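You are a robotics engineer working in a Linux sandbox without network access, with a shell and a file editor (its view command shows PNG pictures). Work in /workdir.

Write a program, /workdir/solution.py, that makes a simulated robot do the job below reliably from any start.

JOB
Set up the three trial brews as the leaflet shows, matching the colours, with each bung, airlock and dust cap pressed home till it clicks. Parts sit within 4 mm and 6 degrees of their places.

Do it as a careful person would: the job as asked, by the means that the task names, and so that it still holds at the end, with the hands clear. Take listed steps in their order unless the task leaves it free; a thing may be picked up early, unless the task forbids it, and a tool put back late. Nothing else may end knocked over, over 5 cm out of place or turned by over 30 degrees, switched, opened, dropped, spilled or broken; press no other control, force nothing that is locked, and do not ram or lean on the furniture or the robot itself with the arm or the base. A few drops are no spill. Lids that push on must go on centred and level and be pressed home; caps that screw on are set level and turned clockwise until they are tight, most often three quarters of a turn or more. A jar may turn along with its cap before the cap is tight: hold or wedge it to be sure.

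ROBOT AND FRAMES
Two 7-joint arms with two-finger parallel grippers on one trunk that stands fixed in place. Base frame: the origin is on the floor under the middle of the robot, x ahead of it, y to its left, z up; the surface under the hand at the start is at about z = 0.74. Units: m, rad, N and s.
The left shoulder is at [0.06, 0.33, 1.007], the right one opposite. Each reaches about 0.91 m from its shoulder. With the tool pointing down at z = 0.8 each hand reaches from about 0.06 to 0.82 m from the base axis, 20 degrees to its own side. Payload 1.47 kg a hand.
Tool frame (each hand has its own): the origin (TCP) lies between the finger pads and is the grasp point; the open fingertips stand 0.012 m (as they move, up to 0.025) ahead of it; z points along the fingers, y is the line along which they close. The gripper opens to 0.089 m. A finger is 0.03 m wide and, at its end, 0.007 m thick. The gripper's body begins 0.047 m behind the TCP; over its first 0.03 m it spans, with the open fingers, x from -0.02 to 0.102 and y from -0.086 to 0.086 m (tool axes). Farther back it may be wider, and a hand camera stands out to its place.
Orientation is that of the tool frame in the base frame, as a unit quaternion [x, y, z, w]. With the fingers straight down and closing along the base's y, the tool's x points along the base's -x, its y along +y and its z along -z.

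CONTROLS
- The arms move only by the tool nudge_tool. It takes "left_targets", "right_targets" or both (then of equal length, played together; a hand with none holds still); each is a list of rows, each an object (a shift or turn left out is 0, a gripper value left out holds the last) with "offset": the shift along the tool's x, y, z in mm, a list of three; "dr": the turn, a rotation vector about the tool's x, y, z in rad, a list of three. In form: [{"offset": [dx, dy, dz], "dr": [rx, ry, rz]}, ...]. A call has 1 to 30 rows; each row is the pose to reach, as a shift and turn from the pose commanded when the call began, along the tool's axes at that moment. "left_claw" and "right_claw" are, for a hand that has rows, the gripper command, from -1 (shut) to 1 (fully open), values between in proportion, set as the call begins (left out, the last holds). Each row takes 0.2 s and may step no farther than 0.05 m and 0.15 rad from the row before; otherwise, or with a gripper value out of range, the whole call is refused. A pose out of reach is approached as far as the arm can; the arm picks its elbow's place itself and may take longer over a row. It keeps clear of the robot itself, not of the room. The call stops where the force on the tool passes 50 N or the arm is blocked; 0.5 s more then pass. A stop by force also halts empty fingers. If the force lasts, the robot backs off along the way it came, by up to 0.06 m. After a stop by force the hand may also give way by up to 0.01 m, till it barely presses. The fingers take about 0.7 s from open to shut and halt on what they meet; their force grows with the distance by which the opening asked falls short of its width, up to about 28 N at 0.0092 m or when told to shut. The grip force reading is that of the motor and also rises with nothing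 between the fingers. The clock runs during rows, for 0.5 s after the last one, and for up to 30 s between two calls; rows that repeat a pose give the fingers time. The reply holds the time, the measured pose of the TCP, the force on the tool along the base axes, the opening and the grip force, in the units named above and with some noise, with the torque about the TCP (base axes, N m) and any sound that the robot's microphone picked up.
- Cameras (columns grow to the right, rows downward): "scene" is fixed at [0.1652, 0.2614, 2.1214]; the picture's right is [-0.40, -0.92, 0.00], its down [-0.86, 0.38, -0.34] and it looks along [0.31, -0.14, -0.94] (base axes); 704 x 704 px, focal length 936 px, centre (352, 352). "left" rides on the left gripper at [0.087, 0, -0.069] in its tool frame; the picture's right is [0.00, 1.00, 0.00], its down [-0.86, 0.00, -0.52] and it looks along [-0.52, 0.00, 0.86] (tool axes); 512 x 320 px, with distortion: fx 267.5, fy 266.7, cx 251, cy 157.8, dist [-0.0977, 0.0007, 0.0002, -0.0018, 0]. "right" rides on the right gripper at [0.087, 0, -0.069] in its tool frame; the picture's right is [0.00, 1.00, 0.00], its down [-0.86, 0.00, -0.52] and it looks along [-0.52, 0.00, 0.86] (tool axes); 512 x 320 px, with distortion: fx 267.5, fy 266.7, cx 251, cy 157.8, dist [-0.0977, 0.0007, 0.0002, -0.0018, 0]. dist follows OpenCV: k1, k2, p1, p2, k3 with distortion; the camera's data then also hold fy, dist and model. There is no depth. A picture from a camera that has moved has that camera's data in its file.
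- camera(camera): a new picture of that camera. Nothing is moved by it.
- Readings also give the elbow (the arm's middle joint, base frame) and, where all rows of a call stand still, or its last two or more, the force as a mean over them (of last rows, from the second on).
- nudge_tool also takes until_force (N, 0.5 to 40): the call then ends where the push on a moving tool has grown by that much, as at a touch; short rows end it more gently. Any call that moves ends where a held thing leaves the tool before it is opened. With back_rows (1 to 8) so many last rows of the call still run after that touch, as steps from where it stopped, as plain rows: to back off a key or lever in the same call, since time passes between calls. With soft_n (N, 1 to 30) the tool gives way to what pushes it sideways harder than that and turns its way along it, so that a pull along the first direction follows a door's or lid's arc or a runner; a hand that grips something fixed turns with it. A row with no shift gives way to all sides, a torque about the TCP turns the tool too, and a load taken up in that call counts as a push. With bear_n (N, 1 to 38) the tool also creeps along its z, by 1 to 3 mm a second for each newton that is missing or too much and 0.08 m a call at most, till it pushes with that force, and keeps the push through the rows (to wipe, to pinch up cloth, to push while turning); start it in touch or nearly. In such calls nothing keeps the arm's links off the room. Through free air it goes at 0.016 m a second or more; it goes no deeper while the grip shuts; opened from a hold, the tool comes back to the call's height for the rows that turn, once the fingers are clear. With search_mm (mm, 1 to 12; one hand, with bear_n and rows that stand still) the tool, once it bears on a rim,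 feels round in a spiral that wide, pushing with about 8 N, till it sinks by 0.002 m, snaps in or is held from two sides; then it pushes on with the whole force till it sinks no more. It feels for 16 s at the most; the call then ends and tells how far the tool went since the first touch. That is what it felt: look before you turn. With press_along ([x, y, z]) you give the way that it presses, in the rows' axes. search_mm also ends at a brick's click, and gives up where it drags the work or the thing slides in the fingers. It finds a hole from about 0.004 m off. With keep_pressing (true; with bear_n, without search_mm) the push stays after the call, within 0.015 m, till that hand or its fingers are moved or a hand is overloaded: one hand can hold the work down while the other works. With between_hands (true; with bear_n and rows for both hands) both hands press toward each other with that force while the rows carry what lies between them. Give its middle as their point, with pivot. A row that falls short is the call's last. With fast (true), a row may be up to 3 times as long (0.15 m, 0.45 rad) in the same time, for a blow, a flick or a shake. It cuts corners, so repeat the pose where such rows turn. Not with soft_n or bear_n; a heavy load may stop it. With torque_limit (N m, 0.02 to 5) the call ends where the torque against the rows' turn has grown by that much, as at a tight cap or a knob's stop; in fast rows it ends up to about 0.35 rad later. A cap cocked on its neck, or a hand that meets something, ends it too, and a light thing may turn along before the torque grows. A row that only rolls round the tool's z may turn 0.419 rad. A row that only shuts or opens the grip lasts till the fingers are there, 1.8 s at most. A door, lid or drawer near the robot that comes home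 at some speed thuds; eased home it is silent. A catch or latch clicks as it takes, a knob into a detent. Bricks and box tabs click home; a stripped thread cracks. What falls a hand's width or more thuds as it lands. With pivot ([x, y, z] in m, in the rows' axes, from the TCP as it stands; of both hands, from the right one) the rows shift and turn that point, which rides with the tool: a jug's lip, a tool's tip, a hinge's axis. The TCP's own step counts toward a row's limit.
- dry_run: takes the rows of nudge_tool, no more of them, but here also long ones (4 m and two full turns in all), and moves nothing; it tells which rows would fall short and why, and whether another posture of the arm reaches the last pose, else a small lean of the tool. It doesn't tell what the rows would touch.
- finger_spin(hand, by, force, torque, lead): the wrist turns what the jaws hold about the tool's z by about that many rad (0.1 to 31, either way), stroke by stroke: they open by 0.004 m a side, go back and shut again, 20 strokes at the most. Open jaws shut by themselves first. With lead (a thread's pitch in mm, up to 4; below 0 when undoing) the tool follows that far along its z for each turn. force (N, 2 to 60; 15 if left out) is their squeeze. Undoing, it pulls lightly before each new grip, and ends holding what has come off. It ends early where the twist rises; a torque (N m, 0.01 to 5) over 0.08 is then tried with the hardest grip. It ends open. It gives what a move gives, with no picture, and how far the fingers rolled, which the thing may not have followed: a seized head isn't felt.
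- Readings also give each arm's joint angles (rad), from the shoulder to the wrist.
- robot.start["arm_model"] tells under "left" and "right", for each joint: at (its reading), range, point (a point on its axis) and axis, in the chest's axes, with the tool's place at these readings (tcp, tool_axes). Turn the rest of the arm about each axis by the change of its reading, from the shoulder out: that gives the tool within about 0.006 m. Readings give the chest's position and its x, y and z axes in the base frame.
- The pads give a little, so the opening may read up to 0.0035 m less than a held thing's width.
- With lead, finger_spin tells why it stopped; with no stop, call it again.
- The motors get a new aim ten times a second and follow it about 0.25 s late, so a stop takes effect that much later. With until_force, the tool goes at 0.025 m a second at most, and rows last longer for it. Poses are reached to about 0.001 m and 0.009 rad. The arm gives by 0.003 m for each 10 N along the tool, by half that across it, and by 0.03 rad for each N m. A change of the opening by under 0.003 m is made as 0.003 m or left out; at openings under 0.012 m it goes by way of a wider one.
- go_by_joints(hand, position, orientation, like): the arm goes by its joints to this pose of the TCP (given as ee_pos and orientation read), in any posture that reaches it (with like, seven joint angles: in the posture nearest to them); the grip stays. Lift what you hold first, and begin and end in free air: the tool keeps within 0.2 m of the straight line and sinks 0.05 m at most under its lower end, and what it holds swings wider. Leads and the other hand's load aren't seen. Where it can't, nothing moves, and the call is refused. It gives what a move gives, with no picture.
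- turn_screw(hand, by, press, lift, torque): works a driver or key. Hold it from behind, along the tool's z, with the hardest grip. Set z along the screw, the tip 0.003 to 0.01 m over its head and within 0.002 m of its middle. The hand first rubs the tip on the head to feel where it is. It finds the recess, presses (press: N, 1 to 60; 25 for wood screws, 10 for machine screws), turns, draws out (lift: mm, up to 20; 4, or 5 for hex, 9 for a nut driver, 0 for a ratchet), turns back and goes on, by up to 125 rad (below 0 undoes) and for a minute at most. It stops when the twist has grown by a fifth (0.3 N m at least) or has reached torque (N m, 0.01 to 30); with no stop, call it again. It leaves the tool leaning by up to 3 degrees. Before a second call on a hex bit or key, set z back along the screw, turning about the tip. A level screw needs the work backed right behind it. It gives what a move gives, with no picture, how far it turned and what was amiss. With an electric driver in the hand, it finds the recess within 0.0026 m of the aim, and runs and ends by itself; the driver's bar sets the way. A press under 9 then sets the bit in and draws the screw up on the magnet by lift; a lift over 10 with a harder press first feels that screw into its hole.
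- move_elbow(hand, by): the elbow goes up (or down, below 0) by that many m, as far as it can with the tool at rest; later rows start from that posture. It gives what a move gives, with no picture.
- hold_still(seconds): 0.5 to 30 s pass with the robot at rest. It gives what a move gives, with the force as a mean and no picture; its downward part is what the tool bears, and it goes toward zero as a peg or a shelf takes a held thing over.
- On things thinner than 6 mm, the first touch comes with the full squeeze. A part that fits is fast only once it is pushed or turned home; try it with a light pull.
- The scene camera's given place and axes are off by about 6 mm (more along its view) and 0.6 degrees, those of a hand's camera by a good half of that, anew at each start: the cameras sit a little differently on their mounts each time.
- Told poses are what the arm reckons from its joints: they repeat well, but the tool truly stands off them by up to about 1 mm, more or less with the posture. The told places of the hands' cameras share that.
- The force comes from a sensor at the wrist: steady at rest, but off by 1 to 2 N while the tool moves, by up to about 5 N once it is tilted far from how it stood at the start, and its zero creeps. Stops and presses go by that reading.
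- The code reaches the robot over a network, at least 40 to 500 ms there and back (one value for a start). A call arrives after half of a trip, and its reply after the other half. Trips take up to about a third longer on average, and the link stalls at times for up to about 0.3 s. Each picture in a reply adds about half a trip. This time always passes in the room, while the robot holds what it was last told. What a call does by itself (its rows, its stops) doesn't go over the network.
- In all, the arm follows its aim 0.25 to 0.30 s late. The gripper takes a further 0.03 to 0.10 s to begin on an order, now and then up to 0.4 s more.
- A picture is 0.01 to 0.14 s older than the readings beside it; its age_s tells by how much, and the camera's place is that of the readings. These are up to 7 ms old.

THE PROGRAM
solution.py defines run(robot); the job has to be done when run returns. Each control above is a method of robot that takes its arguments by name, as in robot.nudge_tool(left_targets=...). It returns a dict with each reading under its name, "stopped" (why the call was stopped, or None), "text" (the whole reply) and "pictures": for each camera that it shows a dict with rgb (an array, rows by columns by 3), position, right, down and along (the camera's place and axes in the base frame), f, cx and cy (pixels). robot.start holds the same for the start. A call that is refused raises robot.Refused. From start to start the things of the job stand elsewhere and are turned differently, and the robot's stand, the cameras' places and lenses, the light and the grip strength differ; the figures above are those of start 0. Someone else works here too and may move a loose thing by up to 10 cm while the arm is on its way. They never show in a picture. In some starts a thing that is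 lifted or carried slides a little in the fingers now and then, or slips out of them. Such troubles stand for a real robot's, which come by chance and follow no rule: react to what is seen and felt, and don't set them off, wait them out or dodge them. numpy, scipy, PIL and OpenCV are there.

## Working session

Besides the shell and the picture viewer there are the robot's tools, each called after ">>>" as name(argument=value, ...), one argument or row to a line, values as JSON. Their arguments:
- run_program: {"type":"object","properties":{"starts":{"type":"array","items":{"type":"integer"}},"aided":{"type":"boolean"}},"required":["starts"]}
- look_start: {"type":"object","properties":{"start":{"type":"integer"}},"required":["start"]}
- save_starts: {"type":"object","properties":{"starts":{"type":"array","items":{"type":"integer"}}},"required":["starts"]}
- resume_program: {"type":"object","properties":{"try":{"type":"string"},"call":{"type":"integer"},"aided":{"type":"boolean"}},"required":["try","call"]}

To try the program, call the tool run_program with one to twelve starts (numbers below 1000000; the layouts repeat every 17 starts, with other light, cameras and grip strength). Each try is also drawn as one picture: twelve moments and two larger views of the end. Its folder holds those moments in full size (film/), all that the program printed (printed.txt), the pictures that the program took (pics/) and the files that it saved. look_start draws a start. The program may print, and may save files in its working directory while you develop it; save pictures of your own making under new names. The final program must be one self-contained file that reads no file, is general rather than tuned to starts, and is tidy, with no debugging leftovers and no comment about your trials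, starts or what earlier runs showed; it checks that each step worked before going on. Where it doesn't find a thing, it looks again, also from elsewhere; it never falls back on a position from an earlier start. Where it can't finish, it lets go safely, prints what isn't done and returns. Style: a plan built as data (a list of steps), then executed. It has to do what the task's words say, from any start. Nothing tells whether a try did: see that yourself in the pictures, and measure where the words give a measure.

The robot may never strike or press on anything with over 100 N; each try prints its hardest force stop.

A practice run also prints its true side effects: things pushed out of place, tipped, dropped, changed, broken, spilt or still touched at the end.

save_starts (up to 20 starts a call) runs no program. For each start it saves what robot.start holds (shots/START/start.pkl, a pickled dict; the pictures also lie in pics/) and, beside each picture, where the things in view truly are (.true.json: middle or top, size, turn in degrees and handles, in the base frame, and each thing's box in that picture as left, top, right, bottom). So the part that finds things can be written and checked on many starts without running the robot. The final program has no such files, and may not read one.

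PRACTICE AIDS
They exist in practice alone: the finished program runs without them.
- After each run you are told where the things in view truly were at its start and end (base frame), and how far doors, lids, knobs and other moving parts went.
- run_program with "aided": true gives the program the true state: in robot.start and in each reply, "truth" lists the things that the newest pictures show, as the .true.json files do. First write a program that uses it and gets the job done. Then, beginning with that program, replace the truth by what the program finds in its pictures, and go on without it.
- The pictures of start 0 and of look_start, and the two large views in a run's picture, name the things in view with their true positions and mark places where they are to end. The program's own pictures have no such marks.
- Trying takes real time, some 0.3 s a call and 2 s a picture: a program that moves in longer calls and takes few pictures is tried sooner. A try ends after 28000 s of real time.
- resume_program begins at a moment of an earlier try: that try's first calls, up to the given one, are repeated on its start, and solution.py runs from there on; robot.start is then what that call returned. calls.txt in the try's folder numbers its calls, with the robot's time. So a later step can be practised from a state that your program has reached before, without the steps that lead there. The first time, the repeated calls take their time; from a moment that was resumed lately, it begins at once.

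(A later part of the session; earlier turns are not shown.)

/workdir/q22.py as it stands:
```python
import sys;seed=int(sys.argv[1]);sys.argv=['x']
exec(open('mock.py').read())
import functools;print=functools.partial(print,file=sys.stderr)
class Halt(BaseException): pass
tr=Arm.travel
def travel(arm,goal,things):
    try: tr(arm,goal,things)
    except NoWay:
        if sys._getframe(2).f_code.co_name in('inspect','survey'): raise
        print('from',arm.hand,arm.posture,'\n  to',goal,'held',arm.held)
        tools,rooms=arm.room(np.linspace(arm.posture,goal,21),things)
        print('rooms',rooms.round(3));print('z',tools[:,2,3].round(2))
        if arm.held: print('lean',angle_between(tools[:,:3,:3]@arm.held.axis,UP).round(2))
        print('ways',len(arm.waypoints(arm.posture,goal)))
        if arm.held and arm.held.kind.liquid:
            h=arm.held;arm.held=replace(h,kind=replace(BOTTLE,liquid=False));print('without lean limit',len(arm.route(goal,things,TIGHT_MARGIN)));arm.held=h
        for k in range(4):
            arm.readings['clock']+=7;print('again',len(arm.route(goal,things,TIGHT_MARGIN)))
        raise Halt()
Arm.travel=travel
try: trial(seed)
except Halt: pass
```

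```bash
cd /workdir && awk '($1>=320 && $1<=332) || ($1>=349 && $1<=363) || ($1>=386 && $1<=401)' runs/030_start120/calls.log | cut -c1-150; sed -i "s/if sys._getframe(2).f_code.co_name in('inspect','survey'): raise/if arm.held: raise/" q22.py; for s in 91 112; do echo == $s; python3 q22.py $s 2>&1; done
```

```text
320 464.1 nudge_tool left 9 [-16.1, -0.1, 19.1] {'until_force': 6} -> [0.7556, 0.1071, 0.9274] F[-1.1, 0.6, 1.6] M[0.0, -0.07, 0.01] gap 0.0301 stoppe
321 464.9 nudge_tool left 1 [-2.5, -0.0, 3.1] {} -> [0.7559, 0.1068, 0.9275] F[-2.6, 1.0, 5.7] M[-0.05, -0.06, 0.0] gap 0.0301  
322 465.7 nudge_tool left 1 [-3.0, 0.2, 2.7] {} -> [0.7557, 0.1071, 0.9273] F[-2.7, 1.0, 9.1] M[-0.04, -0.1, 0.0] gap 0.0301  
323 466.5 nudge_tool left 1 [-2.9, 0.3, 2.8] {} -> [0.756, 0.1071, 0.9271] F[-3.5, 0.9, 12.1] M[-0.03, -0.04, 0.0] gap 0.0301  
324 467.3 nudge_tool left 1 [-3.1, 0.6, 2.6] {} -> [0.7554, 0.1069, 0.9262] F[-3.5, 1.1, 15.3] M[-0.08, -0.09, 0.0] gap 0.0301  
325 468.1 nudge_tool left 1 [-3.0, 0.3, 2.7] {} -> [0.7557, 0.107, 0.926] F[-4.3, 0.9, 19.1] M[-0.05, -0.12, 0.03] gap 0.0301  
326 468.9 nudge_tool left 1 [-3.2, 0.6, 2.6] {} -> [0.7555, 0.1068, 0.9254] F[-1.9, 0.1, 21.2] M[-0.07, -0.09, -0.07] gap 0.0301  
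327 469.7 nudge_tool left 1 [-2.7, 0.1, 3.0] {} -> [0.7559, 0.1064, 0.9235] F[0.6, -0.8, 21.7] M[-0.1, -0.16, -0.01] gap 0.0297  
328 470.5 nudge_tool left 1 [-2.3, -0.2, 3.2] {} -> [0.756, 0.1061, 0.923] F[-2.2, 0.1, 26.4] M[-0.06, -0.08, 0.0] gap 0.0297  
329 471.4 nudge_tool left 1 [-3.1, 0.1, 2.6] {} -> [0.7564, 0.1067, 0.9224] F[-2.2, -0.3, 29.0] M[-0.15, -0.13, -0.04] gap 0.0297  
330 472.2 nudge_tool left 1 [-3.0, 0.6, 2.8] {} -> [0.7562, 0.1068, 0.9219] F[-1.7, -0.7, 32.3] M[-0.15, -0.16, -0.03] gap 0.0297  
331 473.2 nudge_tool left 2 [22.0, -2.5, -19.8] {} -> [0.7572, 0.1061, 0.9219] F[0.4, -0.1, 6.2] M[-0.11, -0.24, 0.01] gap 0.0297  
349 497.0 go_by_joints left   {} -> [0.7604, 0.0991, 1.0077] F[-0.6, 1.0, 1.2] M[-0.06, -0.01, -0.05] gap 0.0217  
350 498.2 nudge_tool left 3 [-28.7, -1.9, 44.6] {} -> [0.7599, 0.1029, 0.9553] F[-1.1, 0.9, 1.4] M[-0.04, -0.06, -0.02] gap 0.0217  
351 500.4 nudge_tool left 7 [-13.0, 0.4, 23.2] {'until_force': 6} -> [0.7603, 0.1025, 0.937] F[-1.6, 1.3, 2.1] M[-0.04, -0.02, -0.04] gap 0.022 stoppe
352 501.2 nudge_tool left 1 [-2.0, -0.0, 3.5] {} -> [0.7605, 0.1023, 0.9368] F[-2.4, 1.5, 5.2] M[-0.09, 0.0, -0.04] gap 0.022  
353 502.0 nudge_tool left 1 [-2.4, 0.1, 3.3] {} -> [0.7599, 0.1024, 0.9366] F[-2.7, 1.5, 9.0] M[-0.08, 0.06, -0.04] gap 0.022  
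354 502.8 nudge_tool left 1 [-2.2, -0.0, 3.4] {} -> [0.7605, 0.1017, 0.9363] F[-4.0, 1.4, 12.4] M[-0.14, 0.1, -0.05] gap 0.0224  
355 503.6 nudge_tool left 1 [-2.8, 0.2, 3.0] {} -> [0.7603, 0.1016, 0.9362] F[-4.2, 1.4, 16.5] M[-0.13, 0.16, -0.05] gap 0.0224  
356 504.4 nudge_tool left 1 [-2.9, 0.2, 3.0] {} -> [0.7592, 0.1018, 0.9361] F[-4.1, 0.6, 19.9] M[-0.12, 0.14, -0.05] gap 0.0227  
357 505.2 nudge_tool left 1 [-2.2, -0.1, 3.3] {} -> [0.7596, 0.1018, 0.9361] F[-5.4, 1.1, 23.8] M[-0.07, 0.13, 0.0] gap 0.0227  
358 506.0 nudge_tool left 1 [-2.7, 0.3, 3.1] {} -> [0.76, 0.1019, 0.9359] F[-5.3, 1.1, 26.9] M[-0.07, 0.11, -0.02] gap 0.0227  
359 506.8 nudge_tool left 1 [-2.8, 0.4, 3.0] {} -> [0.7596, 0.1019, 0.9357] F[-3.7, 0.4, 29.3] M[-0.09, 0.03, -0.01] gap 0.0227  
360 507.6 nudge_tool left 1 [-2.2, 0.1, 3.3] {} -> [0.76, 0.1015, 0.9353] F[-3.4, -0.3, 32.5] M[-0.04, 0.04, -0.03] gap 0.0227  
361 509.0 nudge_tool left 1 [-2.3, 0.2, 3.3] {} -> [0.761, 0.1018, 0.9361] F[-1.8, 1.2, 3.7] M[-0.03, 0.0, -0.03] gap 0.022 stopped in row 1 (left han
362 510.0 nudge_tool left 1 [0.0, -0.0, 0.0] {} -> [0.7609, 0.1018, 0.9364] F[-1.7, 1.3, 2.0] M[-0.03, -0.05, -0.02] gap 0.0217 stopped in row 1 (left
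363 511.2 nudge_tool left 3 [38.0, -0.1, -64.6] {} -> [0.761, 0.1022, 1.0102] F[-0.9, 1.1, 0.7] M[-0.1, -0.06, -0.04] gap 0.0217  
386 537.7 nudge_tool left 3 [-27.3, -2.2, 45.2] {} -> [0.761, 0.103, 0.9555] F[-1.0, 0.4, 1.5] M[0.03, -0.04, 0.0] gap 0.0217  
387 538.5 nudge_tool left 1 [0.1, 1.0, 1.0] {} -> [0.7617, 0.1018, 0.9539] F[-0.8, 0.5, 1.4] M[0.0, -0.02, -0.01] gap 0.0217  
388 539.4 nudge_tool left 1 [-0.2, 0.7, -1.1] {} -> [0.7608, 0.1014, 0.9553] F[-1.1, 1.0, 1.4] M[-0.04, -0.06, -0.01] gap 0.0217  
389 541.6 nudge_tool left 7 [-13.6, -0.3, 22.9] {'until_force': 6} -> [0.7605, 0.1019, 0.9362] F[-1.5, 1.1, 2.5] M[-0.02, -0.01, -0.02] gap 0.022 stop
390 542.4 nudge_tool left 1 [-2.0, 0.0, 3.5] {} -> [0.7606, 0.1018, 0.936] F[-2.2, 1.3, 5.8] M[-0.05, 0.06, -0.03] gap 0.022  
391 543.2 nudge_tool left 1 [-2.2, 0.1, 3.3] {} -> [0.7607, 0.1015, 0.9359] F[-2.8, 1.6, 9.1] M[-0.06, 0.09, -0.04] gap 0.022  
392 544.0 nudge_tool left 1 [-2.6, 0.1, 3.1] {} -> [0.7605, 0.1015, 0.9358] F[-3.5, 1.2, 12.8] M[-0.06, 0.15, -0.04] gap 0.022  
393 544.8 nudge_tool left 1 [-2.6, 0.3, 3.1] {} -> [0.7603, 0.1017, 0.9354] F[-3.8, 0.8, 16.4] M[-0.12, 0.18, -0.03] gap 0.0224  
394 545.6 nudge_tool left 1 [-2.4, 0.4, 3.2] {} -> [0.7604, 0.1016, 0.9353] F[-4.1, 1.6, 20.0] M[-0.07, 0.15, -0.07] gap 0.0224  
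395 546.4 nudge_tool left 1 [-2.7, 0.3, 3.1] {} -> [0.7604, 0.1016, 0.9353] F[-3.9, 1.1, 23.7] M[-0.12, 0.16, -0.04] gap 0.0224  
396 547.2 nudge_tool left 1 [-2.5, 0.4, 3.2] {} -> [0.7603, 0.1015, 0.9352] F[-3.6, 0.5, 26.7] M[-0.12, 0.11, 0.06] gap 0.0227  
397 548.0 nudge_tool left 1 [-2.4, 0.3, 3.3] {} -> [0.7603, 0.1014, 0.9351] F[-5.2, 0.9, 29.6] M[-0.08, 0.13, 0.03] gap 0.0227  
398 548.8 nudge_tool left 1 [-2.8, 0.6, 3.0] {} -> [0.7602, 0.1015, 0.935] F[-4.3, 0.7, 33.8] M[0.02, 0.12, -0.08] gap 0.0231  
399 550.1 nudge_tool left 1 [-2.5, 0.4, 3.2] {} -> [0.7607, 0.1023, 0.9329] F[-1.2, 0.4, 1.4] M[0.02, -0.07, 0.01] gap 0.0217 stopped in row 1 (left h
400 550.7 nudge_tool left 1 [-0.0, 0.0, 0.0] {} -> [0.7607, 0.1016, 0.9346] F[-0.8, 0.9, 1.4] M[-0.04, -0.02, -0.04] gap 0.0217 stopped in row 1 (left
401 552.0 nudge_tool left 3 [37.9, -0.6, -64.7] {} -> [0.7607, 0.1019, 1.01] F[-0.8, 0.5, 1.4] M[0.01, -0.02, -0.02] gap 0.0217  
== 91
Setback in trying to seat the red bottle: there is no clear way for the arm
from left [ 0.988  0.917  0.123  1.336  1.849  0.734 -2.303] 
  to [ 0.104 -0.836 -0.053  2.244 -0.04   1.732  0.061] held None
rooms [0.019 0.027 0.022 0.022 0.029 0.028 0.034 0.051 0.06  0.06  0.06  0.06  0.06  0.06  0.06  0.06  0.06  0.06  0.06  0.06  0.06 ]
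z [0.88 0.92 0.95 0.99 1.02 1.04 1.07 1.08 1.1  1.11 1.12 1.13 1.13 1.14 1.14 1.14 1.14 1.13 1.13 1.13 1.13]
ways 31
again 0
again 0
again 0
again 0
== 112
Setback in trying to seat the yellow bottle: there is no way to look at the yellow dot
Setback in trying to seat the yellow bottle: there is no clear way for the arm
from right [ 1.347  0.716 -0.092  1.694 -1.186  1.485  2.414] 
  to [ 0.104 -0.836 -0.053  2.245 -0.04   1.732  0.061] held None
rooms [0.017 0.006 0.021 0.034 0.044 0.06  0.06  0.06  0.06  0.06  0.06  0.06  0.06  0.06  0.06  0.06  0.06  0.06  0.06  0.06  0.06 ]
z [0.87 0.9  0.92 0.94 0.96 0.98 0.99 1.01 1.02 1.03 1.05 1.06 1.07 1.08 1.09 1.1  1.1  1.11 1.12 1.12 1.13]
ways 31
again 0
again 0
again 0
again 0
```

```bash
cd /workdir && ls && wc -l src/* && cat build.py
```

```text
br.py
build.py
c1.py
c2.py
cal.pkl
cv_.py
data.py
dev_tail.py
dev_traces.py
dump.py
dump2.py
e.py
e1.py
e2.py
e3.py
e4.py
ed.py
endpics.py
exp1.py
exp2.py
exp3_tail.py
exp4_tail.py
exp5_tail.py
exp_lib.py
final_A.py
fing.py
fits.pkl
gtb.pkl
ho.py
ih.py
inhand.py
lay.py
ld.py
m0.txt
m1.txt
m2.txt
mock
mock.py
model10.py
mont.py
o0.txt
o1.txt
p1.py
p2.py
p3.py
p4.py
p5.py
p6.py
pics
probe.py
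pts.pkl
pv.py
px.pkl
q.py
q10.py
q11.py
q12.py
q13.py
q14.py
q15.py
q16.py
q17.py
q18.py
q19.py
q2.py
q20.py
q21.py
q22.py
q3.py
q4.py
q5.py
q6.py
r1.py
replay.py
runs
s3.pkl
shots
sm.py
snap.py
snap17.py
solution.py
src
src_026
src_028
st.py
start0
t.py
t2.py
t3.py
tplan.py
tscene.py
v
   121 src/a_geom.py
   229 src/b_kinds.py
    86 src/c_kin.py
   224 src/d_view.py
   194 src/e_fit.py
   174 src/f_find.py
   142 src/g_parts.py
   203 src/h_arm.py
   141 src/i_scene.py
   183 src/j_plan.py
   501 src/k_job.py
  2198 total
import glob,sys
s='\n\n'.join(open(f).read().strip('\n')+'\n' for f in sorted(glob.glob('src/*.py')))
if 'dev' in sys.argv: s+=open('dev_tail.py').read().replace('exec(DEV_TRACES)',open('dev_traces.py').read())
open('solution.py','w').write(s);compile(s,'solution.py','exec');print(len(s.split('\n')),'lines')
```

```bash
cd /workdir && cat src/k_job.py
```

```text
# ----------------------------------------------------------------------------------------------
# The job
# ----------------------------------------------------------------------------------------------
SURVEY = ((0.44, -0.13, -30, 50), (0.43, -0.34, 30, 50), (0.62, -0.24, 0, 40), (0.64, -0.32, 60, 5), (0.70, -0.45, -60, 5))
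SURVEY_HEIGHT = 1.16        # of the camera; above: its x and y and the tool's azimuth and lean, for the right hand
HOPS = np.vstack([np.zeros(3), 0.0018 * heading(circle(6)[[0, 3, 1, 4, 2, 5]]), 0.0036 * heading(circle(10))])
TOUCH_FORCE, PROBE_FORCE, HELD_FORCE, PRESS_FORCE = 4, 6, 30, 40
LAID_FROM = 0.008           # how far the fingertips may stand below a small part that is laid down
EASY, BEARABLE = 4.5, 6     # costs of carrying a part


@dataclass(eq=False)
class Carry:
    """How to take a part and where to bring it: to its seat, or else to one of some frames on the table."""
    cost: float
    pick: Reach = None
    rests: np.ndarray = None


class Job:
    def __init__(self, robot):
        readings = dict(robot.start)
        self.arms = [Arm(robot, readings, hand) for hand in HANDS]
        self.scene = Scene(self.arms)
        self.calibration = Calibration([arm.camera for arm in self.arms])
        self.first_views = [arm.view() for arm in self.arms]
        self.random = np.random.default_rng(0)
        self.home = set()           # the kinds and colours of the parts that are home
        self.missed = []            # where the fingertips were to be in grips that failed

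    # -- Moving about and looking

    def other(self, arm):
        return self.arms[1 - self.arms.index(arm)]

    def nearer(self, point):
        return min(self.arms, key=lambda arm: norm(arm.kinematics.shoulder - point))

    def things(self, arm, without=None):
        """What an arm has to keep clear of while the other is parked, apart from the floor."""
        other = self.other(arm)
        return self.scene.furniture() + self.scene.parts(without) + [other.body(other.parked)]

    def park(self, arm):
        other = self.other(arm)
        arm.travel(arm.parked, self.scene.floor + self.scene.furniture() + self.scene.parts() + [other.body(other.posture)])

    def send(self, arm, posture):
        self.park(self.other(arm))
        arm.travel(posture, self.things(arm) + self.scene.floor)

    def survey(self):
        """Looks over the whole table with both hands; each further time from other places."""
        views, self.first_views = self.first_views, []
        scatter = 0 if views else np.array([0.05, 0.07, 25, 8])
        for arm, side in zip(self.arms[::-1], (1, -1)):
            arm.jaws(WIDE_OPEN)
            for spot in SURVEY:
                for x, y, azimuth, lean in spot + scatter * self.random.normal(size=(4, 4)) * np.arange(3, -1, -1)[:, None] / 3:
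                    axes = leaning(side * np.radians(azimuth), np.radians(lean))
                    tool = pose(axes, (x, side * y, SURVEY_HEIGHT) - axes @ arm.camera.on_tool[:3, 3])
                    postures, strain = arm.kinematics.solve(tool[None])
                    if np.isfinite(strain[0]) and arm.room(postures, self.things(arm) + self.scene.floor)[1][0] > 0.02:
                        with contextlib.suppress(NoWay):
                            self.send(arm, postures[0])
                            views.append(arm.look())
                            break
        if self.scene.table is None:
            for view in views:
                self.calibration.add(view)
            self.calibration.solve()
            tune(views)
        self.scene.take_in(views)

    def inspect(self, arm, part, count, points=None, like=None):
        """Close views of a part, or of some points near it, from several sides."""
        blockers = self.scene.furniture() + self.scene.parts(without=part)
        postures, costs, sights = viewpoints(arm, part.hull() if points is None else points,
                                             self.things(arm) + self.scene.floor, blockers, like)
        views = []
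        while len(views) < count and np.isfinite(costs).any():
            best = np.argmin(costs + 0.3 * norm(postures - arm.posture))
            costs[best] = np.inf
            with contextlib.suppress(NoWay):
                self.send(arm, postures[best])
                views.append(self.look_past(arm))
                costs += 3 * ramp(angle_between(sights, sights[best]), 1.1, 0)
        if not views:
            raise Trouble(f"there is no way to look at the {part}")
        return views

    def look_past(self, arm):
        """A view without what the hand holds; from it, the place of that in the fingers is measured."""
        view = arm.look()
        if arm.held:
            held = fit_in_hand(view, arm.held)
            if credibility([view], held.moved(view.tool)) < ABSENT:
                raise Trouble(f"the {held} is not seen in the fingers")
            arm.held, view = held, masked(view, [held.moved(view.tool)])
        self.calibration.add(view)
        return view

    def watch(self, arm, views, kind, colour):
        """Views of a seat, and what they show below it. Where the given ones don't show that, it looks over the whole holder."""
        with contextlib.suppress(Trouble):
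            return views, self.scene.follow(views, kind, colour)
        points = np.array([self.scene.holder.dot(own).top + 0.003 * UP for own in COLOURS]
                          + [self.scene.seat(BOTTLE, own).top for own in COLOURS])
        doubted, self.scene.doubted = self.scene.doubted, True
        views = self.inspect(arm, self.scene.seat(BOTTLE, colour), 3, points)
        below = self.scene.follow(views, kind, colour)
        self.scene.doubted = doubted
        return views, below

    def examine(self, arm, kind, colour):
        """The uppermost part of a brew as close views show it. If it isn't there, it counts as lost."""
        views, below = self.watch(arm, self.inspect(arm, self.scene.brew(colour), 3), kind, colour)
        if below:
            part = Part.standing(kind, colour, below.top - 0.7 * kind.sinks * below.axis, below.axis)
            near = self.scene.of(views, part)
            part = fit_edges(near, part, np.diag([0.0015, 0.0015, 0.004, 0.08, 0.08, 0.08])[:5])
            part = part if credibility(near, part) > CREDIBLE else None
        else:
            part = self.scene.fit_brew(views, self.scene.brew(colour))
        if not part:
            self.scene.placed[colour].remove(kind)
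            self.home.discard((kind, colour))
            raise Trouble(f"the {colour} {kind.name} was not found")
        return part

    # -- Choosing how to carry a part

    def beneath(self, colour):
        return [self.scene.brew(colour)] if self.scene.placed[colour] else []

    def puts(self, arm, options, goals, close, carried=None):
        things = [thing for thing in self.things(arm, without=carried)
                  if not any(isinstance(thing, Part) and overlap(thing, near) for near in close)]
        return reaches(arm, goals, options, things, self.scene.floor, close)

    def choose(self, part, viewer, rests=None):
        """The best way to carry a part to its seat, or to one of some frames; the hand that has seen it is preferred."""
        uses = [FOR_ALL] + [FOR_UPRIGHT] * int(part.lean < 0.2) + [FOR_SHIFTING] * (rests is not None)
        options = [hold for hold in holds(part.kind) if hold.use in uses]
        goals, close = (self.scene.seat(part.kind, part.colour).frame @ SPINS, self.beneath(part.colour)) if rests is None else (rests, [])
        carries = [Carry(np.inf)]
        for arm in self.arms:
            picks = reaches(arm, part.frame @ SPINS, options, self.things(arm, without=part), self.scene.floor, [part],
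                            shunned=self.missed)
            picks = {pick.hold: pick for pick in best_of_families(picks)}
            carries += [Carry(picks[put.hold].cost + put.cost - put.hold.cost - (arm is viewer), picks[put.hold], rests)
                        for put in self.puts(arm, list(picks), goals, close, part)]
        return min(carries, key=lambda carry: carry.cost + self.random.normal(0, 0.05))

    def resting_frames(self, kind, leans):
        """Frames of a part at some leans on free spots of the table."""
        parts = [Part(kind, "", np.zeros(3), axis) for lean in leans
                 for axis in heading(np.pi + np.radians((0, -30, 30, -60, 60, -90, 90)) if lean else [0]) * np.sin(lean) + UP * np.cos(lean)]
        return np.concatenate([shifted(part.frame, spot + (LAID_FROM * (kind != BOTTLE) - part.lowest) * UP) @ SPINS
                               for spot in self.scene.free_spots(2) for part in parts])

    def detour(self, part, viewer):
        """The best way to carry a part to a free spot. Standing is preferred, as it is then the easiest to seat."""
        carries = {lean: self.choose(part, viewer, self.resting_frames(part.kind, [lean])) for lean in part.kind.rests}
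        return carries[min(carries, key=lambda lean: carries[lean].cost + 2 * lean)]

    def prepare(self, kind, colour, bearable):
        """A part, close views of it by the hand that is to take it, and the way to carry it.

        It goes by way of the table where the cost of the straight way is more than bearable."""
        self.calibration.solve()
        viewer = views = None
        for _ in range(6):
            if (kind, colour) not in self.scene.loose:
                raise Trouble(f"the {colour} {kind.name} is no longer where it was")
            part = self.scene.loose[kind, colour]
            carry = self.choose(part, viewer) if bearable else Carry(np.inf)
            if carry.cost > bearable:
                detour = self.detour(part, viewer)
                carry = detour if detour.cost + 2 < carry.cost else carry
            if viewer and (not carry.pick or carry.pick.arm is viewer):
                return part, views, carry
            viewer = carry.pick.arm if carry.pick else self.nearer(part.middle)
            views = self.inspect(viewer, part, 3)
            self.scene.review(views, part)
            now = self.scene.loose.get((kind, colour))
            viewer = viewer if now and norm(now.middle - part.middle) < 0.02 else None
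        raise Trouble(f"the {colour} {kind.name} is not seen clearly")

    # -- Taking and setting down

    def take(self, part, views, reach):
        """Comes down just over a part, sees that it is still there, and lifts it."""
        arm = reach.arm
        arm.jaws(reach.opening)
        self.send(arm, reach.posture)
        tips = apply(reach.tool, grid((-0.016, 0.016), (-reach.opening / 2, reach.opening / 2), [fingertip(reach.opening)]))
        share = np.clip((part.highest + 0.006 - tips[:, 2].min()) / reach.way[2], 0.3, 1)
        arm.move(shifted(reach.tool, share * reach.way))
        last = self.scene.of([arm.look()], part)
        now = fit_edges(self.scene.of(views, part) + last, part, 0.05 * UNTURNED)
        if last and credibility(last, now) < ABSENT:
            arm.move(shifted(reach.tool, reach.way), within=0.01)
            raise Trouble(f"the {part} is no longer where it was")
        goal = shifted(reach.tool, now.middle - part.middle)
        arm.move(shifted(goal, share * reach.way))
        arm.line(goal, step=0.01, until_force=TOUCH_FORCE)
        arrived = norm(arm.tool[:3, 3] - goal[:3, 3]) < 0.004
        inside = now.moved(np.linalg.inv(arm.tool))
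        if arrived:
            arm.jaws(0)
        if not arrived or not -0.007 < arm.gap - reach.hold.width < 0.004:
            self.missed += list(fingertips(goal, reach.hold.width))
            self.let_go(reach)
            raise Trouble(f"the fingers missed the {part}")
        axis = unit(inside.axis * (1, 0, 1)) if abs(inside.axis[1]) < 0.7 else unit(inside.axis * (0, 1, 0))
        arm.held = replace(inside, middle=inside.middle * (1, 0, 1), axis=axis)
        del self.scene.loose[part.kind, part.colour]
        arm.rise(HOVER * UP)
        self.look_past(arm)

    def let_go(self, reach):
        reach.arm.held = None
        reach.arm.jaws(reach.opening)
        reach.arm.rise(reach.way)

    def replan(self, arm, goals, close):
        """The best way to set down what an arm holds, as it truly lies in the fingers."""
        hold = Hold(np.linalg.inv(arm.held.frame), arm.gap + (0.005 if arm.held.kind == BUNG else 0.001), FOR_ALL, 0, ())
        found = self.puts(arm, [hold], goals, close) or self.puts(arm, [hold], shifted(goals, 0.004 * UP), close)
        if not found:
            raise Trouble(f"there is no way to set down the {arm.held}")
        return found[0]

    def set_aside(self, arm, goals):
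        """Lays what an arm holds on a free spot of the table."""
        reach = self.replan(arm, goals, [])
        self.send(arm, reach.posture)
        arm.line(shifted(reach.tool, -(LAID_FROM + 0.008) * UP), until_force=TOUCH_FORCE)
        part = arm.held.moved(arm.tool)
        self.scene.loose[part.kind, part.colour] = part
        self.let_go(reach)

    def shift(self, kind, colour):
        """Moves a part to a free spot. Tells whether there was a way."""
        part, views, carry = self.prepare(kind, colour, bearable=0)
        if carry.pick:
            self.take(part, views, carry.pick)
            self.set_aside(carry.pick.arm, carry.rests)
        return carry.pick is not None

    def make_room(self, part):
        """Moves the nearest neighbour of a part out of its way."""
        for other in sorted(self.scene.loose.values(), key=lambda other: norm(other.middle - part.middle))[1:4]:
            if norm(other.middle - part.middle) < 0.15 and self.shift(other.kind, other.colour):
                return
        raise Trouble(f"there is no way to take the {part}")

    def urgent(self, part):
        """Whether a part beyond the holder can't go straight to its seat in its turn, and is as easy to move now as then."""
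        later = copy.copy(self)
        later.scene = self.scene.later(part.kind)
        if part.middle[0] < self.scene.holder.frame[0, 3] or later.choose(part, None).cost < EASY:
            return False
        rests = self.resting_frames(part.kind, part.kind.rests)
        return self.choose(part, None, rests).cost < later.choose(part, None, rests).cost + 1

    # -- Seating a part

    def place(self, kind, colour):
        """Takes a part to its seat, by way of the table if it can't be gripped as it lies."""
        for detours in range(5):
            part, views, carry = self.prepare(kind, colour, bearable=BEARABLE + 3 * detours)
            seat = self.scene.seat(kind, colour)
            if norm((part.foot - seat.foot) * (1, 1, 0.4)) < 0.005 and part.lean < 0.15:
                del self.scene.loose[kind, colour]
                return
            if not carry.pick:
                self.make_room(part)
                continue
            self.take(part, views, carry.pick)
            if carry.rests is None:
                return self.insert(carry.pick.arm, kind, colour)
            self.set_aside(carry.pick.arm, carry.rests)
        raise Trouble(f"there is no way to bring the {colour} {kind.name} to its place")

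    def aim(self, reach, kind, colour, attempt):
        """Looks at a seat, in turn from near the start of a reach and from all round.

        Gives the part as it is to sit, and the tool's pose for that."""
        arm, holder, like = reach.arm, self.scene.holder, None if attempt % 2 else shifted(reach.tool, reach.way)
        if kind == BOTTLE:
            mark, points = holder.dot(colour), np.array([holder.dot(own).top + 0.003 * UP for own in COLOURS + (colour, colour)])
        else:
            mark = self.scene.brew(colour)
            points = mark.hull()[mark.hull()[:, 2] > HOLDER_TOP + 0.03]
        _, below = self.watch(arm, self.inspect(arm, mark, 3 if attempt else 2, points, like), kind, colour)
        seat = Part.standing(kind, colour, below.top - kind.sinks * below.axis, below.axis) if below else self.scene.seat(kind, colour)
        held = arm.held.moved(reach.tool)
        swing = turn(unit(np.cross(held.axis, seat.axis)) * angle_between(held.axis, seat.axis))
        return seat, pose(swing @ reach.tool[:3, :3], seat.foot + swing @ (reach.tool[:3, 3] - held.foot))

    def insert(self, arm, kind, colour):
        """Sets what an arm holds into its seat, and pushes it home if it clicks there."""
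        for attempt in range(3):
            reach = self.replan(arm, self.scene.seat(kind, colour).frame @ SPINS, self.beneath(colour))
            seat, seated = self.aim(reach, kind, colour, attempt)
            if norm(seated[:3, 3] - reach.tool[:3, 3]) > 0.015 or norm(turn_of(seated[:3, :3].T @ reach.tool[:3, :3])) > 0.15:
                continue
            self.send(arm, reach.posture)
            if self.enter(arm, seated, kind, (HOPS if attempt else HOPS[:7]) * (2 if kind == BOTTLE else 1)):
                if kind == BOTTLE or self.push(arm, seated, HELD_FORCE):
                    self.home.add((kind, colour))
                else:
                    self.look_past(arm)
                if (kind, colour) in self.home or arm.held.moved(arm.tool).foot[2] < seat.foot[2] + kind.sinks - 0.003:
                    self.scene.placed[colour].append(kind)
                    return self.let_go(reach)
            arm.move(shifted(seated, HOVER * UP), within=0.01)
        raise Trouble(f"the {colour} {kind.name} would not go in")

    def probe(self, arm, seated, kind):
        """Lowers a part gently towards its seat. Gives how deep it has gone in."""
        arm.move(shifted(seated, (kind.sinks + 0.005) * UP), within=0.0007)
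        arm.line(shifted(seated, -0.006 * UP), step=0.003, until_force=PROBE_FORCE)
        return kind.sinks - (arm.tool[2, 3] - seated[2, 3])

    def enter(self, arm, seated, kind, hops):
        """Tries places close to a seat till a part goes in and doesn't land on the rim. Tells whether it did."""
        depths, enough = [], 0.0025 if kind == BUNG else 0.5 * kind.sinks
        for hop in hops:
            depths.append(self.probe(arm, shifted(seated, hop), kind))
            if depths[-1] > max(depths[:-1], default=-np.inf) - 0.001 and max(depths[-1], depths[-1] - min(depths)) > enough:
                return depths[-1] < kind.sinks + 0.0045
            arm.line(shifted(arm.tool, (max(depths[-1], 0) + 0.005) * UP))
            if max(depths) - min(depths) > enough:
                return self.probe(arm, shifted(seated, hops[np.argmax(depths)]), kind) > max(depths) - 0.001
        return False

    def push(self, arm, seated, force):
        """Pushes down bit by bit till there is a click, and eases off again. Tells whether there was one."""
        clicks, start, unloaded, sent = arm.clicks, arm.tool, arm.force, np.zeros(3)
        for _ in range(16):
            load, now = arm.force - unloaded, arm.tool[:3, 3]
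            if arm.clicks > clicks or load[2] > force or now[2] < seated[2, 3] - 0.007:
                break
            step = (0.6 * (start[:3, 3] - now) + 0.0003 * load) * (1, 1, 0) - 0.004 * UP
            stopped = arm.line(pose(blend(arm.tool, start, 0.6)[:3, :3], now + step))
            sent = arm.tool[:3, 3] - start[:3, 3] if stopped else sent + step
            if stopped:
                break
        arm.line(shifted(arm.tool, 0.85 * (arm.tool[:3, 3] - start[:3, 3] - sent)))
        return arm.clicks > clicks

    def reach_top(self, colour, frames, options, spare):
        """The best way for either hand to reach the top of a brew."""
        found = [reach for arm in self.arms
                 for reach in reaches(arm, frames, options, self.things(arm, without=self.scene.brew(colour)),
                                      self.scene.floor, [], openings=((spare, 0.0),))]
        if not found:
            raise Trouble(f"there is no way to reach the {colour} brew")
        return min(found, key=lambda reach: reach.cost)

    def straighten(self, cap):
        """Brings the cap of a brew that leans back over its well, by closing the jaws round it there."""
        seat = self.scene.seat(CAP, cap.colour)
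        azimuth = np.arctan2(*(cap.middle - seat.middle)[1::-1])
        frames = level([(*seat.foot[:2], azimuth + side * np.pi / 2) for side in (-1, 1)], seat.foot[2])
        reach = self.reach_top(cap.colour, frames, [hold for hold in holds(CAP) if hold.use == FOR_ALL], WIDE_OPEN)
        reach.arm.jaws(reach.opening)
        self.send(reach.arm, reach.posture)
        if not reach.arm.line(reach.tool, until_force=TOUCH_FORCE):
            reach.arm.jaws(reach.hold.width + 0.002)
        self.let_go(reach)

    def press(self, kind, colour):
        """Presses a part home from above with the fingertips."""
        seat = self.scene.seat(kind, colour)
        reach = self.reach_top(colour, seat.frame @ SPINS, presses(kind), 0.0)
        arm, part = reach.arm, self.examine(reach.arm, kind, colour)
        seated = shifted(reach.tool, (part.top - seat.top) * (1, 1, 0))
        arm.jaws(PRESSING_GAP)
        self.send(arm, reach.posture)
        arm.move(shifted(seated, (kind.sinks + 0.008) * UP))
        arm.line(shifted(seated, -0.004 * UP), step=0.004, until_force=PROBE_FORCE)
        clicked = self.push(arm, seated, PRESS_FORCE)
        arm.rise(reach.way)
        if not clicked and self.examine(arm, kind, colour).top[2] > seat.top[2] + 0.0015:
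            raise Trouble(f"the {seat} has not clicked")

    # -- The steps

    def fetch(self):
        """Brings parts that the brews may shut in to free spots; twice over, as one may be in the way of another."""
        if self.scene.doubted:
            self.survey()
        for _, kind, colour in itertools.product(range(2), KINDS[1:], COLOURS):
            if (kind, colour) in self.scene.loose and self.urgent(self.scene.loose[kind, colour]):
                self.shift(kind, colour)

    def fit(self, kind, colour):
        """Brings a part to its seat and sees that it is home. One that isn't on the table may have fallen into its seat."""
        if self.scene.doubted or (kind, colour) in self.scene.missing():
            self.survey()
        if (kind, colour) in self.scene.loose:
            self.place(kind, colour)
        if kind not in self.scene.placed[colour]:
            self.scene.placed[colour].append(kind)
        if (kind, colour) not in self.home:
            if kind == BOTTLE:
                self.examine(self.nearer(self.scene.holder.well(colour)), kind, colour)
            else:
                self.press(kind, colour)
            self.home.add((kind, colour))

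    def check(self, kind, colour):
        """Sees that a brew stands complete and upright, up to its last part."""
        if self.scene.doubted:
            self.survey()
        part = self.examine(self.nearer(self.scene.holder.well(colour)), kind, colour)
        off = part.top - self.scene.seat(kind, colour).top
        if norm(off[:2]) > 0.007:
            self.straighten(part)
            raise Trouble(f"the {colour} brew leans")
        if off[2] > 0.003:
            self.home.discard((kind, colour))
            raise Trouble(f"the {colour} {kind.name} is not home")

    def clear(self):
        """Takes the hands away from the work."""
        for arm in self.arms:
            self.park(arm)

    def recover(self):
        """Backs off from whatever is close, and lays down what is held."""
        for arm in self.arms:
            with contextlib.suppress(*FAULTS):
                if arm.room(arm.posture, self.scene.floor + self.scene.furniture() + self.scene.parts())[1][0] < 0.015:
                    arm.rise(0.05 * UP)
            rests = arm.held.kind.rests if arm.held else ()
            for leans in (rests[:1], rests, (0, np.pi / 3), (0, np.pi / 3, np.pi)):
                with contextlib.suppress(*FAULTS):
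                    if arm.held:
                        self.set_aside(arm, self.resting_frames(arm.held.kind, leans))
            if arm.held:
                with contextlib.suppress(*FAULTS):
                    arm.line(shifted(arm.tool, (TABLE - arm.tool[2, 3]) * UP), until_force=TOUCH_FORCE)
                    arm.held = None
                    arm.jaws(arm.gap + 0.015)
                    arm.rise(HOVER * UP)
        self.scene.doubted |= bool(self.scene.missing())


# ----------------------------------------------------------------------------------------------
# The plan. As on the leaflet: all bottles, all bungs, all airlocks, all dust caps.
# ----------------------------------------------------------------------------------------------
TRIES = 8


@dataclass(frozen=True)
class Step:
    stage: int              # the steps of one stage may be taken in any order
    words: str
    action: object
    part: tuple = ()        # its kind and colour
    needed: bool = True


PLAN = ([Step(0, "look over the table", Job.survey),
         Step(1, "bring far parts within easy reach", Job.fetch, needed=False)]
        + [Step(stage, f"seat the {colour} {kind.name}", Job.fit, (kind, colour))
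           for stage, kind in enumerate(KINDS, 2) for colour in COLOURS]
        + [Step(6, f"check the {colour} brew", Job.check, (CAP, colour)) for colour in COLOURS]
        + [Step(7, "take the hands away", Job.clear)])


def run(robot):
    job, done, troubles = Job(robot), set(), {step: [] for step in PLAN}

    def due(step):
        """Whether a step is still to be tried, and all that it builds on is done."""
        earlier = [other for other in PLAN if other.needed and other.stage < step.stage and other.part[1:] in ((), step.part[1:])]
        return step not in done and len(troubles[step]) < TRIES and (step is PLAN[-1] or done.issuperset(earlier))

    def order(step):
        """Within a stage, parts that lie come first: the hand needs the most room to seat them."""
        return step.stage, len(troubles[step]) // 2, -getattr(job.scene.loose.get(step.part), "lean", 0)

    while any(map(due, PLAN)):
        step = min(filter(due, PLAN), key=order)
        try:
            step.action(job, *step.part)
            done.add(step)
        except FAULTS as trouble:
            print(f"Setback in trying to {step.words}: {trouble}")
            troubles[step].append(str(trouble))
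            job.recover()
            done = {other for other in done if not other.part or other.part in job.home}
    for step in PLAN:
        if step.needed and step not in done:
            print(f"Not done: {step.words}", *troubles[step][-1:], sep="; ")
```

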